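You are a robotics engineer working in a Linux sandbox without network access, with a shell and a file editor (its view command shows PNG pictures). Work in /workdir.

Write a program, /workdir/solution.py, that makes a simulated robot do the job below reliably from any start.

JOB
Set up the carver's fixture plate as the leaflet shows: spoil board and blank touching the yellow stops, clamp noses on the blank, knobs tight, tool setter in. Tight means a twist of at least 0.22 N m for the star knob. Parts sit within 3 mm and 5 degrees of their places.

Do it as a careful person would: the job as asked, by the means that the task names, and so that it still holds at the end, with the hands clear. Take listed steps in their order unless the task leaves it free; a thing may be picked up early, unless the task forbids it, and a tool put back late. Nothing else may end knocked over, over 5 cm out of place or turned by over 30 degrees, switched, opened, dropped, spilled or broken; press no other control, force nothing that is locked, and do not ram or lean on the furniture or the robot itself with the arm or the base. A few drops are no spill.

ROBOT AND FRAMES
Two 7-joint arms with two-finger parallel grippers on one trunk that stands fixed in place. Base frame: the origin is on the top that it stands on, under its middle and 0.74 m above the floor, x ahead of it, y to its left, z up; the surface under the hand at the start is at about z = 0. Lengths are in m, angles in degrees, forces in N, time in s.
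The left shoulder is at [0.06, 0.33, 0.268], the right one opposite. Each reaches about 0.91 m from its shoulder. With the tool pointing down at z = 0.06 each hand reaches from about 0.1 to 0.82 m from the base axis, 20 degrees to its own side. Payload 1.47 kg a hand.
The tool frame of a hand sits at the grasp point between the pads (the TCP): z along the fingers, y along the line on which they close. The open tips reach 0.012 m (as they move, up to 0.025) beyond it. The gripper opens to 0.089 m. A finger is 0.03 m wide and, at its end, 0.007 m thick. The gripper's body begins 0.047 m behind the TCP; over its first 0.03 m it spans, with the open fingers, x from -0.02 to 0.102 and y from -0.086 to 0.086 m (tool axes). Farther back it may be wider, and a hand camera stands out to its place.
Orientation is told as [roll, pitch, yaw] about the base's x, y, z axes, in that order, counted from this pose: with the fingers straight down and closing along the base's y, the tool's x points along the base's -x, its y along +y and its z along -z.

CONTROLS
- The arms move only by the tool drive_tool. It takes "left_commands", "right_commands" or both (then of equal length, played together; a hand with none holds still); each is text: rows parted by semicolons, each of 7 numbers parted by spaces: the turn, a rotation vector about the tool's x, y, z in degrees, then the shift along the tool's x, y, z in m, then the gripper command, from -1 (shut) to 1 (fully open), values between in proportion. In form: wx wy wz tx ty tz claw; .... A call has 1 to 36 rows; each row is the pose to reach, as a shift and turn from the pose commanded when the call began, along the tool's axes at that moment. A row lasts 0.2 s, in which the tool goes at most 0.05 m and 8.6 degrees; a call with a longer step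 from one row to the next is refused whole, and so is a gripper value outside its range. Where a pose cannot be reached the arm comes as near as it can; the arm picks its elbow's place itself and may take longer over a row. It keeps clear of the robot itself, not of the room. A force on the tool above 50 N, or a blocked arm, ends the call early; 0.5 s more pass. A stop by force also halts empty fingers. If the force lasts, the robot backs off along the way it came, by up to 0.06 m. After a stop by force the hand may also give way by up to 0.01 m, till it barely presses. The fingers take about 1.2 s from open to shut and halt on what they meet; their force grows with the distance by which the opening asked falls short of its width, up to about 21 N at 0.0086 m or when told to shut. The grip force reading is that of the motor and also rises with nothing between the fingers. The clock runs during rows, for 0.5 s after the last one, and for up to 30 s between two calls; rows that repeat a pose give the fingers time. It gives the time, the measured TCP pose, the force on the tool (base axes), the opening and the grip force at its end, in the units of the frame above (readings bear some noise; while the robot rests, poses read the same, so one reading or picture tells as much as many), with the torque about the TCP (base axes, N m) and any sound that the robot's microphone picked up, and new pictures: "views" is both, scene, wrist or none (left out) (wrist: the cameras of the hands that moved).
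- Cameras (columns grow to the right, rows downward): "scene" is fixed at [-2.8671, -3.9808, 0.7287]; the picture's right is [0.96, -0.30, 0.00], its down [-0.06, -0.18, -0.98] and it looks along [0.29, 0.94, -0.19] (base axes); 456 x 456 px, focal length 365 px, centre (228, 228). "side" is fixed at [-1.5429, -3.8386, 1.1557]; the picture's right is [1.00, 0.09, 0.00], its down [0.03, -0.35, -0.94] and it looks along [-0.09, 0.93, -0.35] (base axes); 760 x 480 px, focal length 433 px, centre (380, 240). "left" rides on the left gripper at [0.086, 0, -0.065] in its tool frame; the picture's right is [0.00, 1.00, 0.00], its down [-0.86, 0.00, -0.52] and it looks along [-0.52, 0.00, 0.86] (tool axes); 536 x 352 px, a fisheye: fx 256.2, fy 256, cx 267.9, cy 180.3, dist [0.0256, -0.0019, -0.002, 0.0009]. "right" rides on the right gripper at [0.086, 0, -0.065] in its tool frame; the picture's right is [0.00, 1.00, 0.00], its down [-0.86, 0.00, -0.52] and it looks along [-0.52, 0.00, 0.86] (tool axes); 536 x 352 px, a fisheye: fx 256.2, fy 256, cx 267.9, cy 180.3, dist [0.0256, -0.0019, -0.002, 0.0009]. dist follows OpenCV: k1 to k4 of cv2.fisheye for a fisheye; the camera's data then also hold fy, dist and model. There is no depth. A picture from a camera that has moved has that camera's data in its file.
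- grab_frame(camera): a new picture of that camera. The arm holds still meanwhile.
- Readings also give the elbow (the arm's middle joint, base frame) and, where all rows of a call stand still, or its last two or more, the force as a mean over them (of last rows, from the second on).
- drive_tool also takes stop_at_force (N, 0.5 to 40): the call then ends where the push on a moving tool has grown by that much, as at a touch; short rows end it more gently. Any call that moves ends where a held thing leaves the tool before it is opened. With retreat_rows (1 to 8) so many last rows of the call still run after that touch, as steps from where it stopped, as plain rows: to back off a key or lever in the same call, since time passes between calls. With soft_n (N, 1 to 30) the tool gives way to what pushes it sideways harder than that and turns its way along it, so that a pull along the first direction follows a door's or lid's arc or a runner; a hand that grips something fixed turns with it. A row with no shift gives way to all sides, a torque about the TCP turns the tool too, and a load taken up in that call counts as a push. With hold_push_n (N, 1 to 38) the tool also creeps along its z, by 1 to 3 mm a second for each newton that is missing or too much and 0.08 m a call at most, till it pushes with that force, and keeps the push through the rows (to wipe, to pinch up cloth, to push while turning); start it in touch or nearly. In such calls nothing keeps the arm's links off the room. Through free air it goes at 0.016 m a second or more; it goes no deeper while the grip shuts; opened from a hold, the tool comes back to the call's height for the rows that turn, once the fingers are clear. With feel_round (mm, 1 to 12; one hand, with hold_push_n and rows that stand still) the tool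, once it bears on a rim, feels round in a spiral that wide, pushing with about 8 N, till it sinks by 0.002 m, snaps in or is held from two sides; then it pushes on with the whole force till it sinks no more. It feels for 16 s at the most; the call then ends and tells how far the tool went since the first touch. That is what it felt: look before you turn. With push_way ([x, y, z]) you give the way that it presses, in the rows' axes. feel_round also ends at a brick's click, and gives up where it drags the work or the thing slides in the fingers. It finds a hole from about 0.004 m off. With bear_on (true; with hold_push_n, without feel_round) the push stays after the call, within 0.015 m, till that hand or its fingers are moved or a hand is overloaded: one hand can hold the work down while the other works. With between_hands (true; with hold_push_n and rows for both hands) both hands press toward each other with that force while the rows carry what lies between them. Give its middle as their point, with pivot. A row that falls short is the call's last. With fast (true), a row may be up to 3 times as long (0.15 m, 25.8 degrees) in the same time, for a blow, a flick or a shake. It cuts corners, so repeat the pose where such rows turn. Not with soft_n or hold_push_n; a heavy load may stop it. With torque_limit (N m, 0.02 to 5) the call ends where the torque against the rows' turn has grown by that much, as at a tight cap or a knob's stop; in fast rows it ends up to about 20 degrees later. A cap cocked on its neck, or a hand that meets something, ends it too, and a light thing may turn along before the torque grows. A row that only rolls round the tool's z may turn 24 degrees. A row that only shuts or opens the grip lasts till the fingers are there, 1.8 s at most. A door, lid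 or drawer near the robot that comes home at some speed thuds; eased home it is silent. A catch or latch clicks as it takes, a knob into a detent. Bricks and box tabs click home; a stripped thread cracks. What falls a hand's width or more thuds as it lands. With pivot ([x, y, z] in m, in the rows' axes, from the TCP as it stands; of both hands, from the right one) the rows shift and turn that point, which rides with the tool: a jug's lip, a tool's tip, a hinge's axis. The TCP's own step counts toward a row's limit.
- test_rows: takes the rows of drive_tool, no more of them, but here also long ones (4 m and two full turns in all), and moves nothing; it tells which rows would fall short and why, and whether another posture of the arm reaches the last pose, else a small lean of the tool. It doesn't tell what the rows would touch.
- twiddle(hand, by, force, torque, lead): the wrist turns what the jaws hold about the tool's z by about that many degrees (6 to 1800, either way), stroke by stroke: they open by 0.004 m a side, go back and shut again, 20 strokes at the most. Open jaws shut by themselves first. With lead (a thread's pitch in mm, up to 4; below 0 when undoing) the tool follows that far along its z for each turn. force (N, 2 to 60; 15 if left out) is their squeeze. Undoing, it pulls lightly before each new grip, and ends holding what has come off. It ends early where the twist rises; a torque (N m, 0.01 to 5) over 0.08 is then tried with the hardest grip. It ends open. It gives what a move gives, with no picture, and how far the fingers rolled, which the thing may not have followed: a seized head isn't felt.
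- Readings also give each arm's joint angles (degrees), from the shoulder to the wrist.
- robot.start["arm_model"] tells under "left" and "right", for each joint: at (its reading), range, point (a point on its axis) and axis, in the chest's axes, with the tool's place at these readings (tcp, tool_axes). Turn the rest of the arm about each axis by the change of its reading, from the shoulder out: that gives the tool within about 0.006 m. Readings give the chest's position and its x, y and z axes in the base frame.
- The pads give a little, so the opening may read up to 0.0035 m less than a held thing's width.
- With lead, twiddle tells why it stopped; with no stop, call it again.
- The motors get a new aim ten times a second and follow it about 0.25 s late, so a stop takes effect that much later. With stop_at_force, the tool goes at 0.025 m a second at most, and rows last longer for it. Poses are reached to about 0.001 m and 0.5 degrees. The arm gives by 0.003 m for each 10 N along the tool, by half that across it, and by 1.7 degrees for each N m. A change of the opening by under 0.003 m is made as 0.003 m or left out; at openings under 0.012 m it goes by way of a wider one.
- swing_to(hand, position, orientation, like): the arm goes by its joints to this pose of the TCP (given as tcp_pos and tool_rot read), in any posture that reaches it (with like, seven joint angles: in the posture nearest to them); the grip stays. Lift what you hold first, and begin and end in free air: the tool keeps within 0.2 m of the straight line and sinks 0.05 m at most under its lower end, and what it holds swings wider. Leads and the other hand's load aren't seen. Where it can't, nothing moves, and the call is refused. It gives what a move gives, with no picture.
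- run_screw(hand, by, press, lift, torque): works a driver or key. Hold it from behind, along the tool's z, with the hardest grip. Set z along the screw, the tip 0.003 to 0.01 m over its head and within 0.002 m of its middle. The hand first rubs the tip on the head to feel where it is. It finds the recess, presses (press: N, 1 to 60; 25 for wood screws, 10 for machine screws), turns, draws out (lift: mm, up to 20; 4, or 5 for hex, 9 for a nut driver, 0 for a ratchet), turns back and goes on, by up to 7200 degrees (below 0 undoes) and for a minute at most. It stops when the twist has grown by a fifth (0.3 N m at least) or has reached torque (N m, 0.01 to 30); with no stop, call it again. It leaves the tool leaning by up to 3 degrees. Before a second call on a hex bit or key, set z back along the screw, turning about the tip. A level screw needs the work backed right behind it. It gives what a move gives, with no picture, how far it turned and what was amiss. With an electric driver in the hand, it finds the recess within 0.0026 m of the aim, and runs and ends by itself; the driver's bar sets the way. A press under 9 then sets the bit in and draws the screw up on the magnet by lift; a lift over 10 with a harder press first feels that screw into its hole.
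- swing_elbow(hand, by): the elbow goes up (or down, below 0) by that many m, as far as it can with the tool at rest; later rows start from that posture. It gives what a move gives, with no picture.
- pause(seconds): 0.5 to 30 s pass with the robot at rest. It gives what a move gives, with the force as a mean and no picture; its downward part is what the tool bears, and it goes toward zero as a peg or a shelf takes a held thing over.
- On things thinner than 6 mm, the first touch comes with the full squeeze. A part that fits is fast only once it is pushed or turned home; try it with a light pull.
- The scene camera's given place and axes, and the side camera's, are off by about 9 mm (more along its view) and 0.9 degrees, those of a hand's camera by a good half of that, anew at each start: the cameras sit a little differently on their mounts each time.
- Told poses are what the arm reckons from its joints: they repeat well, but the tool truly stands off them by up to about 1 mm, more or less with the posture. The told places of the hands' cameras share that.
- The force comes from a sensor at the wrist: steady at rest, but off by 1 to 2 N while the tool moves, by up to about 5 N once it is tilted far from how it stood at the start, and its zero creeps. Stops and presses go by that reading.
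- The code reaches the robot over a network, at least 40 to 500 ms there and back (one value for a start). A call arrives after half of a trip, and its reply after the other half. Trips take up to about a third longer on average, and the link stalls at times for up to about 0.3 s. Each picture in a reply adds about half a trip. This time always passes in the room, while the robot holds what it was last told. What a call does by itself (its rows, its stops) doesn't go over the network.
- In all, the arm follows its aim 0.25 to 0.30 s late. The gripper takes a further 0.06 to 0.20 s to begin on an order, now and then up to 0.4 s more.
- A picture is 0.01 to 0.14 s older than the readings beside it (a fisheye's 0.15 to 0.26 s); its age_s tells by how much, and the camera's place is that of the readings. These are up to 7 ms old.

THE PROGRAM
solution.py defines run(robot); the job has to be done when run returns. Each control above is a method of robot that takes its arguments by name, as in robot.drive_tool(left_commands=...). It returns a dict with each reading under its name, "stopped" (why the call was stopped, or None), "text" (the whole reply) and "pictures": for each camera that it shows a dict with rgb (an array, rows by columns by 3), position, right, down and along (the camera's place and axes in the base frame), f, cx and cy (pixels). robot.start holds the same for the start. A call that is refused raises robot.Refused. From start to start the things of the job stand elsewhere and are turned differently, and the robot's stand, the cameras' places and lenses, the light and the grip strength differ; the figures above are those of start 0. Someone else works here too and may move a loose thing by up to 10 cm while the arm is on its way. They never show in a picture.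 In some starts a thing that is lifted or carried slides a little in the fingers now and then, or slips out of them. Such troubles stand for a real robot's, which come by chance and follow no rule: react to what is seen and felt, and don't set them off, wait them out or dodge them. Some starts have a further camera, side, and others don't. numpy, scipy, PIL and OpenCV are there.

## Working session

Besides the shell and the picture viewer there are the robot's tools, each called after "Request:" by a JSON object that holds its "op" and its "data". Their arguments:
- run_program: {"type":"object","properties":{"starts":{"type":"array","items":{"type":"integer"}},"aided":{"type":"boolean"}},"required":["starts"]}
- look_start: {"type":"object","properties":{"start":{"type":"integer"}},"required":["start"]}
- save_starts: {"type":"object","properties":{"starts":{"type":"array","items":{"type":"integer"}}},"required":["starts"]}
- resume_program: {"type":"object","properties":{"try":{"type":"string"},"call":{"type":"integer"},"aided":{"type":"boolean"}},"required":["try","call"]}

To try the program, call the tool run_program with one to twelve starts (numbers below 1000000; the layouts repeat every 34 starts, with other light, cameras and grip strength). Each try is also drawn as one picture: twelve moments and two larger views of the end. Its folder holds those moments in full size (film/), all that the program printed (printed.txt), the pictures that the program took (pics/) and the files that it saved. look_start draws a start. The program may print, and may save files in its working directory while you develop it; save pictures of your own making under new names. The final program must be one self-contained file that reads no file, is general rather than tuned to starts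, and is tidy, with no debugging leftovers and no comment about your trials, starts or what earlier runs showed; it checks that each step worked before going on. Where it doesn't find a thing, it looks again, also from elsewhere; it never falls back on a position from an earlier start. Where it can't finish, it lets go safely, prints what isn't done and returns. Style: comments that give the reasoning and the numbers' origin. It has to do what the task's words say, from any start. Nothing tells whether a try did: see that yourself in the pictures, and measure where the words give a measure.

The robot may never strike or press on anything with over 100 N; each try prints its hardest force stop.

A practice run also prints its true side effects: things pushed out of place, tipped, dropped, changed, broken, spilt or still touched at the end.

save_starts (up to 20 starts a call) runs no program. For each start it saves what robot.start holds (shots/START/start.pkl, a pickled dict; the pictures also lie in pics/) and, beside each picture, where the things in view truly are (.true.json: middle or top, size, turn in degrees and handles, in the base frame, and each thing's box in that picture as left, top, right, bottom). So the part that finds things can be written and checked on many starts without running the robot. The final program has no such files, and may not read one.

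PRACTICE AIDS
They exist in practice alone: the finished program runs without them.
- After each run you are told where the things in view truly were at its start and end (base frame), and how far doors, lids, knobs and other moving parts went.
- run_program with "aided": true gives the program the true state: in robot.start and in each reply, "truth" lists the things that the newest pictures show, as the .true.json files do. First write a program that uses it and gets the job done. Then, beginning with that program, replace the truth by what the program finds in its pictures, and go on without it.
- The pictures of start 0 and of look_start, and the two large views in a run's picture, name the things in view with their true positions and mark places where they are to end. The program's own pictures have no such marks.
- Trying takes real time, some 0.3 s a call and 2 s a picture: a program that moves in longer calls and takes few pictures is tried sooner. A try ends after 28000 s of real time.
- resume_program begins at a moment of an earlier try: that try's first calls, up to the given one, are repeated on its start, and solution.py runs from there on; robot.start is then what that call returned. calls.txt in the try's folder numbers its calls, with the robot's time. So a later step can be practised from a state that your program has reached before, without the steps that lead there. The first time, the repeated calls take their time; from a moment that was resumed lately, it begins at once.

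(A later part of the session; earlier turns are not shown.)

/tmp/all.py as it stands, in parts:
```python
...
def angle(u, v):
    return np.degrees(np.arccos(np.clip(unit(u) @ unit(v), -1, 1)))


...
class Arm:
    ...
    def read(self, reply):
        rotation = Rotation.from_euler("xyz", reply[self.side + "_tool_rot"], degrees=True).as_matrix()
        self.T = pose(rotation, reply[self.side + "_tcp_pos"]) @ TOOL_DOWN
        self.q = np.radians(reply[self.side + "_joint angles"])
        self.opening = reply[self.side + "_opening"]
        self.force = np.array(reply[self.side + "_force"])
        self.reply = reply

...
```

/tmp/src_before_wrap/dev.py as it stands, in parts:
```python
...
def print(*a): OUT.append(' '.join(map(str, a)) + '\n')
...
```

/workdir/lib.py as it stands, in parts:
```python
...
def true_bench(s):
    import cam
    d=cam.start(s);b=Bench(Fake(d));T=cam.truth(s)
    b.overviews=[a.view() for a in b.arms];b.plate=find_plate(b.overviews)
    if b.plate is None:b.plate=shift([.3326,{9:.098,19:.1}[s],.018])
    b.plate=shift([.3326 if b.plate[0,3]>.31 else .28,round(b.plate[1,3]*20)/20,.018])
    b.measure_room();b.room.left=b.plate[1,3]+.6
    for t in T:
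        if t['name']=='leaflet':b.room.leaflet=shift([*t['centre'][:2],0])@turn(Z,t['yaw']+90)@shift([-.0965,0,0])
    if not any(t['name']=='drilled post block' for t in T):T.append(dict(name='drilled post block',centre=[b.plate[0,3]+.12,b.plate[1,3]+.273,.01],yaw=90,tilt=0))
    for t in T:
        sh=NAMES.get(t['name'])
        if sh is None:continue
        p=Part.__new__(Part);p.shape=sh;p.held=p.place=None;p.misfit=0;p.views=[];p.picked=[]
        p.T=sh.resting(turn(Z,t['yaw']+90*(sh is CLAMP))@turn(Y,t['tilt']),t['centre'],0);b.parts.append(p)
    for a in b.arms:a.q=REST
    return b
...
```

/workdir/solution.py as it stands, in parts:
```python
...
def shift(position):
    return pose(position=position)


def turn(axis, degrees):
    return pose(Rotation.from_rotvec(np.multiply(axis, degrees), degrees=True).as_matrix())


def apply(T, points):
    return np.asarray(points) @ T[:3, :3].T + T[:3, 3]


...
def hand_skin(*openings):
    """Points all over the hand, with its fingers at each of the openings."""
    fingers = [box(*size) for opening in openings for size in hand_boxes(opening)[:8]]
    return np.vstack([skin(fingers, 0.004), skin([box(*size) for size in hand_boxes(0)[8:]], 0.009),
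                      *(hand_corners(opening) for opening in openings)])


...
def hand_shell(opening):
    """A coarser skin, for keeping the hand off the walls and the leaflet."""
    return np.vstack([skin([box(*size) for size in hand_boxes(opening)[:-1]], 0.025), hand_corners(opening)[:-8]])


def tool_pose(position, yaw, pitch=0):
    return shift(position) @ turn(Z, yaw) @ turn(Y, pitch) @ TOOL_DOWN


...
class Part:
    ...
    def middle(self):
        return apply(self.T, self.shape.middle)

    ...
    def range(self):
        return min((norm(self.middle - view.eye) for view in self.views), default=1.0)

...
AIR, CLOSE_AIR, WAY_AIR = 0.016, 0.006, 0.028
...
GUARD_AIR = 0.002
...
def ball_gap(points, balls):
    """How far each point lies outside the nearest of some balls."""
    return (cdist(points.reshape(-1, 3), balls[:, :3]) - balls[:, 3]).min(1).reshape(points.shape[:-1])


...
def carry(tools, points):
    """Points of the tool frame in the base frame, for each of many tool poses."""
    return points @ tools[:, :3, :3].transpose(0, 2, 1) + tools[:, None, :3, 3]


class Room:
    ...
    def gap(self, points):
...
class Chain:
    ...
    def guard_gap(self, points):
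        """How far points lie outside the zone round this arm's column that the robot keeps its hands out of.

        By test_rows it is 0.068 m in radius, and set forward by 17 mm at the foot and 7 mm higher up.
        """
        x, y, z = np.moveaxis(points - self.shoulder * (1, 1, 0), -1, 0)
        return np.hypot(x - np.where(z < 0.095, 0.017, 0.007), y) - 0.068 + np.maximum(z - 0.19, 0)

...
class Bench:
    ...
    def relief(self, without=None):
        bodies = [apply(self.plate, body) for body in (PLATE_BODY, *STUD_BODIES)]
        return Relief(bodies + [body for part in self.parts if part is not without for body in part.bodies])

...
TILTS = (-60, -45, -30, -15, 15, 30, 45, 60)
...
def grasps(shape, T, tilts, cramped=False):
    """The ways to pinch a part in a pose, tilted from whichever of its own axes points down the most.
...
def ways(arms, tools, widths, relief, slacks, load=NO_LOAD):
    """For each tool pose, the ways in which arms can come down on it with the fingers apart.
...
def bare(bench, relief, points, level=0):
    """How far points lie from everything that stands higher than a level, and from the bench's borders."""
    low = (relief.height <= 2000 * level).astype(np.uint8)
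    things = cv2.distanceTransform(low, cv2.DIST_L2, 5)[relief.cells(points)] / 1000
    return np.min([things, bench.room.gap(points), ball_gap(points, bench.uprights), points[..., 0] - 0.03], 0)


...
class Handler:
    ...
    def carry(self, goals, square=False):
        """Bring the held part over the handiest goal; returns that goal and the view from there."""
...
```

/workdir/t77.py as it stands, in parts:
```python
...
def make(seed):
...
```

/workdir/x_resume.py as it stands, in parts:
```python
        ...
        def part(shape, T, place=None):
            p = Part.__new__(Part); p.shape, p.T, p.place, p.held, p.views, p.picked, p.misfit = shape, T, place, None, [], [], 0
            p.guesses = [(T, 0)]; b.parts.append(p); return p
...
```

```bash
cd /workdir && export OMP_NUM_THREADS=1 && cp -r src /tmp/src_v1 && cp solution.py /workdir/v1_solution.txt && grep -h BAD /tmp/m0.txt /tmp/m1.txt | cut -d' ' -f2 | tr '\n' ' ' > /tmp/bad.txt && cat > t78.py <<'EOF'
# feasibility: how close can shut fingertips get to the dead cases, for any hand attitude
from t77 import *
def hand_free(b,tools,opening=0):
    sh=carry(np.array(tools),hand_shell(opening))
    g=[b.room.gap(sh).min(1)-CLOSE_AIR]+[a.chain.guard_gap(sh).min(1)-GUARD_AIR for a in b.arms]+[ball_gap(sh,b.uprights).min(1)-CLOSE_AIR]
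    return np.min(g,0)>0
def shoves(b,part,along,leans):
    body=apply(part.T,part.shape.skin);floor,top=body[:,2].min(),body[:,2].max()
    side=np.cross(Z,along);out=[]
    for yaw,(tilt,roll) in itertools.product(range(0,360,30),leans):
        T=tool_pose((0,0,0),yaw,tilt)@turn(X,roll)
        pts=apply(T,hand_skin(0));dz=floor+.002-pts[:,2].min();pts=pts+dz*Z
        low=pts[pts[:,2]<top+.002];tip=low[low[:,2]<floor+.006]
        if (low@along).max()-(tip@along).max()>.4*(top-floor):continue
        lead=tip[tip@along>(tip@along).max()-.002].mean(0)
        for off in (0,-.006,.006):
            pos=dz*Z+along*((body@along).min()-.004-(low@along).max())+side*((part.middle-lead)@side+off)
            out.append((shift(pos)@T,(yaw,tilt,roll,off)))
    return out
if __name__=='__main__':
  for seed in map(int,sys.argv[1:]):
    s,b,j,step,p=make(seed);t0=time.time()
    others=b.relief(without=p);body=apply(p.T,p.shape.skin);res=[]
    for heading in range(0,360,45):
        along=apply(turn(Z,heading),X);found=None
        for distance in (.03,.06,.09,.12):
            path=[shift(share*distance*along) for share in np.linspace(0,1,7)]
            gaps=bare(b,others,carry(np.array(path),body),body[:,2].min()+.002).min(1)
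            if gaps[1:].min()<min(gaps[0],.005) or gaps[-1]<.002:break
            after=list(grasps(p.shape,path[-1]@p.T,(0,*TILTS)))
            if any(ways(b.arms,[g.tool for g in after],[g.width for g in after],others,[.008])):found=distance;break
        if not found:continue
        c=shoves(b,p,along,list(itertools.product((0,-30,-15,15,30,45,60),(0,-20,20))))
        c=list(itertools.compress(c,hand_free(b,[t for t,_ in c])))
        w=ways(b.arms,[t for t,_ in c],[0]*len(c),others,[0]) if c else []
        ok=[(min(x.cost for x in some),k) for (t,k),some in zip(c,w) if some]
        res.append(f'h{heading} d{found} n{len(c)}/{len(ok)} {min(ok)[1] if ok else ""}')
    print(seed,p.shape.name,p.middle.round(3),f'{time.time()-t0:.0f}s',' | '.join(res),flush=True)
EOF
set -- $(cat /tmp/bad.txt); (timeout 550 python3 t78.py ${@:1:14} > /tmp/f0.txt 2>&1 &); timeout 550 python3 t78.py ${@:15} > /tmp/f1.txt 2>&1; sleep 20; cat /tmp/f0.txt /tmp/f1.txt
```

```text
70 red heel post [0.072 0.229 0.011] 2s h0 d0.06 n53/0  | h270 d0.09 n0/0  | h315 d0.06 n0/0 
171 yellow stop [0.143 0.241 0.008] 1s h0 d0.06 n30/4 (90, -30, 20, -0.006) | h45 d0.03 n121/0  | h90 d0.03 n184/0 
187 red heel post [0.468 0.088 0.011] 0s 
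242 yellow stop [0.146 0.324 0.008] 2s h0 d0.03 n0/0  | h45 d0.06 n0/0  | h90 d0.09 n2/2 (30, 45, -20, -0.006) | h270 d0.09 n0/0  | h315 d0.03 n0/0 
245 strap clamp [ 0.086 -0.017  0.005] 2s h0 d0.03 n0/0  | h45 d0.03 n6/0  | h270 d0.06 n31/0  | h315 d0.06 n0/0 
251 strap clamp [ 0.059 -0.08   0.005] 2s h0 d0.03 n53/4 (60, 0, -20, 0.006) | h45 d0.09 n160/72 (210, -15, 0, -0.006) | h315 d0.03 n0/0 
253 red heel post [0.467 0.212 0.011] 0s 
300 star knob [ 0.117 -0.254  0.012] 2s h0 d0.03 n0/0  | h45 d0.03 n0/0  | h90 d0.03 n0/0  | h135 d0.03 n4/4 (90, 45, -20, -0.006) | h315 d0.09 n53/36 (180, -30, -20, 0.006)
309 red heel post [0.688 0.121 0.011] 2s h90 d0.03 n0/0  | h135 d0.03 n0/0  | h180 d0.03 n0/0  | h225 d0.03 n16/15 (270, 0, -20, -0.006)
321 star knob [ 0.142 -0.303  0.011] 1s h0 d0.03 n0/0  | h45 d0.03 n0/0  | h90 d0.06 n0/0  | h315 d0.06 n0/0 
460 yellow stop [0.51  0.068 0.008] 1s h90 d0.09 n13/10 (30, 0, 0, 0.006) | h135 d0.03 n0/0  | h180 d0.03 n0/0  | h225 d0.03 n0/0 
476 yellow stop [0.646 0.298 0.008] 1s h45 d0.06 n0/0  | h90 d0.06 n0/0  | h135 d0.03 n0/0 
478 strap clamp [ 0.08  -0.244  0.005] 1s h45 d0.03 n0/0  | h90 d0.03 n0/0 
506 red heel post [0.094 0.223 0.011] 3s h0 d0.06 n65/0  | h45 d0.12 n152/17 (150, -30, 20, -0.006) | h270 d0.03 n0/0  | h315 d0.03 n2/0 
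619 yellow stop [0.537 0.351 0.008] 1s h45 d0.03 n0/0  | h90 d0.03 n0/0  | h135 d0.03 n0/0 
643 yellow stop [0.546 0.103 0.008] 1s h45 d0.03 n5/1 (90, 30, 20, 0.006) | h90 d0.03 n0/0  | h135 d0.03 n0/0 
667 yellow stop [ 0.032 -0.07   0.008] 1s h0 d0.09 n4/1 (60, 0, -20, -0.006) | h315 d0.03 n0/0 
689 yellow stop [0.095 0.027 0.008] 2s h45 d0.03 n0/0  | h90 d0.06 n48/0 
695 yellow stop [0.627 0.036 0.008] 1s h45 d0.06 n0/0  | h90 d0.03 n0/0  | h135 d0.06 n0/0 
772 yellow stop [0.064 0.238 0.008] 1s h0 d0.06 n42/17 (150, -30, 20, -0.006) | h270 d0.03 n0/0  | h315 d0.03 n0/0 
782 yellow stop [0.66  0.053 0.008] 1s h90 d0.03 n0/0  | h135 d0.03 n0/0 
830 red heel post [0.557 0.379 0.011] 1s h45 d0.03 n0/0  | h90 d0.03 n0/0 
862 star knob [ 0.117 -0.262  0.012] 1s h0 d0.03 n0/0  | h45 d0.03 n0/0  | h90 d0.03 n0/0  | h135 d0.06 n0/0 
866 red heel post [0.153 0.265 0.011] 2s h0 d0.03 n0/0  | h45 d0.06 n74/38 (150, -30, 0, -0.006) | h225 d0.03 n84/68 (90, -15, -20, 0.006) | h270 d0.03 n1/1 (30, 60, 0, 0.006) | h315 d0.03 n0/0 
922 strap clamp [0.205 0.266 0.005] 2s h90 d0.09 n255/53 (210, -15, 0, 0.006) | h180 d0.03 n235/0  | h225 d0.03 n205/0 
943 spoil board [0.116 0.21  0.005] 3s h0 d0.03 n139/12 (330, 45, -20, -0.006) | h45 d0.03 n177/40 (210, -15, 20, 0) | h270 d0.03 n0/0  | h315 d0.03 n0/0 
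986 yellow stop [ 0.048 -0.046  0.008] 1s h0 d0.06 n0/0  | h45 d0.09 n12/3 (60, 0, -20, -0.006) | h315 d0.03 n0/0 
```

```bash
cd /workdir && export OMP_NUM_THREADS=1 && python3 - <<'EOF'
s=open('lib.py').read()
s=s.replace("b.plate=shift([.3326,{9:.098,19:.1}[s],.018])","b.plate=shift([{9:.3326,19:.28}[s],{9:.098,19:.1}[s],.018])")
open('lib.py','w').write(s)
s=open('t78.py').read()
s=s.replace("(0,-20,20))","(0,-20,20,-40,40))").replace("range(0,360,45)","range(0,360,30)").replace("for off in (0,-.006,.006)","for off in np.array([0,-1,1])*np.ptp(body@side)*.4").replace("(yaw,tilt,roll,off)","(yaw,tilt,roll,round(off*1000))")
s=s.replace("        T=tool_pose((0,0,0),yaw,tilt)@turn(X,roll)\n","        T=tool_pose((0,0,0),yaw,tilt)@turn(X,roll)\n        if angle(T[:3,2],-Z)>63:continue\n")
s=s.replace("res.append(f'h{heading} d{found} n{len(c)}/{len(ok)} {min(ok)[1] if ok else \"\"}')","res.append(f'h{heading} d{found} n{len(c)}/{len(ok)} {min(ok)[1]}' if ok else f'h{heading}:{len(c)}')")
open('t78.py','w').write(s)
EOF
set -- $(cat /tmp/bad.txt); (timeout 550 python3 t78.py ${@:1:14} > /tmp/f0.txt 2>&1 &); timeout 550 python3 t78.py ${@:15} > /tmp/f1.txt 2>&1; sleep 20; cat /tmp/f0.txt /tmp/f1.txt | cut -c1-220
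```

```text
70 red heel post [0.072 0.229 0.011] 3s h0 d0.06 n88/12 (300, 15, -40, 0) | h270:0 | h300:0 | h330 d0.06 n31/5 (300, 15, -40, -17)
171 yellow stop [0.143 0.241 0.008] 2s h0 d0.06 n65/13 (0, 15, -40, 9) | h30 d0.03 n151/5 (150, -15, 20, 14) | h60:211 | h90:256
187 red heel post [0.433 0.086 0.011] 5s h30 d0.03 n387/30 (270, 0, 0, -15) | h60 d0.03 n336/136 (240, 0, 0, -11) | h90 d0.03 n260/189 (90, 0, 0, -12) | h120 d0.03 n160/141 (60, 0, 0, 0) | h240 d0.03 n150/134 (90, 0, 0, 
242 yellow stop [0.146 0.324 0.008] 2s h0:0 | h30:0 | h60:0 | h90 d0.09 n16/16 (300, 0, 40, -9) | h270 d0.09 n3/3 (240, 0, 40, 9) | h300:0 | h330:0
245 strap clamp [ 0.086 -0.017  0.005] 3s h0:0 | h30:1 | h270 d0.06 n59/34 (180, 0, -20, 33) | h300 d0.06 n22/6 (270, 0, 40, 33) | h330:0
251 strap clamp [ 0.059 -0.08   0.005] 2s h0 d0.03 n90/12 (60, 0, 0, -25) | h30 d0.06 n173/59 (60, 0, 0, 0) | h330 d0.03 n41/4 (120, -30, -20, -33)
253 red heel post [0.422 0.065 0.011] 4s h0:396 | h30 d0.03 n393/5 (90, 0, 0, -17) | h60 d0.03 n356/75 (120, 0, 0, -16) | h90 d0.03 n288/190 (240, 0, 0, 0) | h270 d0.03 n286/157 (240, 0, 0, 12) | h300 d0.03 n348/43 (240,
300 star knob [ 0.117 -0.254  0.012] 3s h0 d0.03 n11/10 (330, 0, 40, 14) | h30:0 | h60:0 | h90:0 | h120 d0.03 n12/12 (300, -15, 40, -14) | h150 d0.06 n66/63 (270, -30, 20, -13) | h330 d0.03 n61/47 (210, -30, -20, 13)
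309 red heel post [0.688 0.121 0.011] 2s h60 d0.03 n4/4 (240, -15, -20, 13) | h90:0 | h120:0 | h150:0 | h180:0 | h210 d0.03 n6/5 (30, -15, 20, -17)
321 star knob [ 0.142 -0.303  0.011] 2s h0:0 | h30:0 | h60:0 | h90 d0.06 n1/1 (90, 30, -40, -14) | h300 d0.06 n10/10 (270, 0, 40, 13) | h330:0
460 yellow stop [0.51  0.068 0.008] 2s h90 d0.09 n27/15 (30, 0, 0, 10) | h120:0 | h150:0 | h180:0 | h210:0 | h240:0
476 yellow stop [0.646 0.298 0.008] 2s h60:0 | h90:0 | h120:0 | h150:0
478 strap clamp [ 0.08  -0.244  0.005] 1s h30 d0.03 n10/1 (0, 0, 40, 22) | h60:0 | h90:0
506 red heel post [0.094 0.223 0.011] 6s h0 d0.06 n94/14 (120, -15, 40, 0) | h30 d0.06 n186/37 (180, -15, 40, -11) | h60 d0.03 n244/76 (180, -15, 40, 15) | h240 d0.06 n10/9 (240, 0, 40, 15) | h270:0 | h300:0 | h330 d0.03
619 yellow stop [0.537 0.351 0.008] 2s h30:0 | h60:0 | h90:0 | h120:0 | h150 d0.03 n4/4 (0, 0, 40, -15)
643 yellow stop [0.546 0.103 0.008] 2s h30 d0.06 n73/3 (60, 30, 20, 0) | h60:7 | h90:0 | h120:0
667 yellow stop [ 0.032 -0.07   0.008] 2s h0:19 | h30 d0.12 n114/14 (150, -15, 0, -14) | h330:0
689 yellow stop [0.095 0.027 0.008] 4s h30:0 | h60:31 | h90 d0.06 n79/1 (60, 15, -40, -15) | h300 d0.09 n88/40 (270, 0, 20, 15)
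695 yellow stop [0.627 0.036 0.008] 1s h30:0 | h60:0 | h90:0 | h120:0 | h150:0
772 yellow stop [0.064 0.238 0.008] 2s h0 d0.06 n77/36 (150, -30, 20, -14) | h240:0 | h270:0 | h300:0 | h330 d0.03 n22/5 (120, -30, 20, -15)
782 yellow stop [0.66  0.053 0.008] 2s h60:0 | h90:0 | h120:0 | h150:0
830 red heel post [0.557 0.379 0.011] 2s h30 d0.03 n42/16 (240, 0, -20, 16) | h60:0 | h90:0 | h120:0
862 star knob [ 0.117 -0.262  0.012] 2s h0 d0.03 n2/1 (330, 0, 40, 13) | h30:0 | h60:0 | h90:0 | h120 d0.06 n7/7 (300, 0, 40, -13)
866 red heel post [0.153 0.265 0.011] 4s h0:0 | h30 d0.03 n58/37 (150, -30, 0, -13) | h60 d0.06 n161/107 (180, -15, 20, -17) | h210 d0.06 n190/158 (90, -15, -20, 13) | h240 d0.03 n81/72 (90, -15, -20, 17) | h270 d0.03 n2
922 strap clamp [0.205 0.266 0.005] 2s h90 d0.09 n294/49 (210, -15, 0, 0) | h180:282 | h210:281 | h240 d0.06 n251/4 (150, -15, -20, -27)
943 spoil board [0.116 0.21  0.005] 4s h0 d0.03 n122/25 (210, -15, 20, -75) | h30 d0.03 n194/45 (240, -15, 20, -61) | h270 d0.03 n14/14 (240, 0, 40, 49) | h300 d0.03 n19/3 (150, 0, 40, -71) | h330 d0.03 n90/8 (210, -15, 
986 yellow stop [ 0.048 -0.046  0.008] 2s h0:0 | h30 d0.09 n11/1 (240, 0, 40, -9) | h300:0 | h330:0
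```

```bash
cd /workdir && md5sum solution.py v1_solution.txt && ls && wc -l src/* && cat endm.py
```

```text
ff5bf189278b411d4c03ee062964958b  solution.py
ff5bf189278b411d4c03ee062964958b  v1_solution.txt
__pycache__
a1.txt
a2.txt
ba.pkl
ba.py
ba2.py
base.py
build.sh
cam.py
carve.py
carve_left.pkl
carve_right.pkl
cases
cl.py
col.py
dims.py
e1.py
e2.py
e3.py
e4.py
e5.py
e6.py
e7.py
ed.py
endm.py
fin.py
kin.py
knobs.pkl
lay.py
lib.py
m6.py
mk_resume.py
mont.py
mp.py
pics
pv.py
rp.py
runs
sheet.py
shots
solution.py
src
start0
t1.py
t10.py
t11.py
t12.py
t13.py
t14.py
t15.py
t16.py
t17.py
t18.py
t19.py
t2.py
t20.py
t21.py
t22.py
t23.py
t24.py
t25.py
t26.py
t27.py
t28.py
t29.py
t3.py
t30.py
t31.py
t32.py
t33.py
t34.py
t35.py
t36.py
t37.py
t38.py
t39.py
t4.py
t40.py
t41.py
t42.py
t43.py
t44.py
t45.py
t46.py
t47.py
t48.py
t49.py
t5.py
t50.py
t51.py
t52.py
t53.py
t54.py
t55.py
t56.py
t57.py
t58.py
t59.py
t6.py
t60.py
t61.py
t62.py
t63.py
t64.py
t65.py
t66.py
t67.py
t68.py
t69.py
t7.py
t70.py
t71.py
t72.py
t73.py
t74.py
t75.py
t76.py
t77.py
t78.py
t8.py
t9.py
tr.py
v
v1_solution.txt
x_boards.py
x_drag.py
x_drop.py
x_guard.py
x_links.py
x_push.py
x_resume.py
x_survey.py
x_swing.py
xl.pkl
   291 src/a_parts.py
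   562 src/b_vision.py
   471 src/c_motion.py
   332 src/d_bench.py
    57 src/dev.py
   200 src/e_plans.py
   472 src/f_job.py
  2385 total
import sys,glob,cv2,numpy as np,os
runs=sorted(glob.glob('runs/'+sys.argv[1]))
n=int(sys.argv[2]) if len(sys.argv)>2 else 3
rows=[]
for r in runs:
    ps=sorted(glob.glob(r+'/pics/*.png'),key=lambda p:int(os.path.basename(p).split('_')[0]))[-n:]
    ims=[cv2.imread(p) for p in ps]
    ims=[cv2.resize(i,(536,352)) for i in ims]
    for i,p in zip(ims,ps): cv2.putText(i,r[5:]+' '+os.path.basename(p),(60,14),0,.45,(0,255,255),1)
    rows.append(np.hstack(ims))
for k in range(0,len(rows),4):
    cv2.imwrite('v/end%d.png'%(k//4),np.vstack(rows[k:k+4]))
```

```bash
cd /workdir && export OMP_NUM_THREADS=1 && python3 endm.py '038_*' 1; ls v | head -30
```

```text
a.png
b.png
c_left.png
c_right.png
end0.png
end1.png
lay.png
m0.png
m12.png
m16.png
m20.png
m24.png
m28.png
m32.png
m4.png
m8.png
p.png
```

```bash
cd /workdir && export OMP_NUM_THREADS=1 && cat > endg.py <<'EOF'
import sys,glob,cv2,numpy as np,os
runs=sorted(glob.glob('runs/'+sys.argv[1]))
ims=[]
for r in runs:
    p=sorted(glob.glob(r+'/pics/*.png'),key=lambda p:int(os.path.basename(p).split('_')[0]))[-1]
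    i=cv2.resize(cv2.imread(p),(536,352))
    cv2.putText(i,r[5:]+' '+os.path.basename(p),(60,14),0,.45,(0,255,255),1)
    ims.append(i)
while len(ims)%3: ims.append(np.zeros_like(ims[0]))
cv2.imwrite(sys.argv[2],np.vstack([np.hstack(ims[k:k+3]) for k in range(0,len(ims),3)]))
EOF
python3 endg.py '037_*' v/e37.png; python3 endg.py '038_*' v/e38.png
```

```text
(no output)
```

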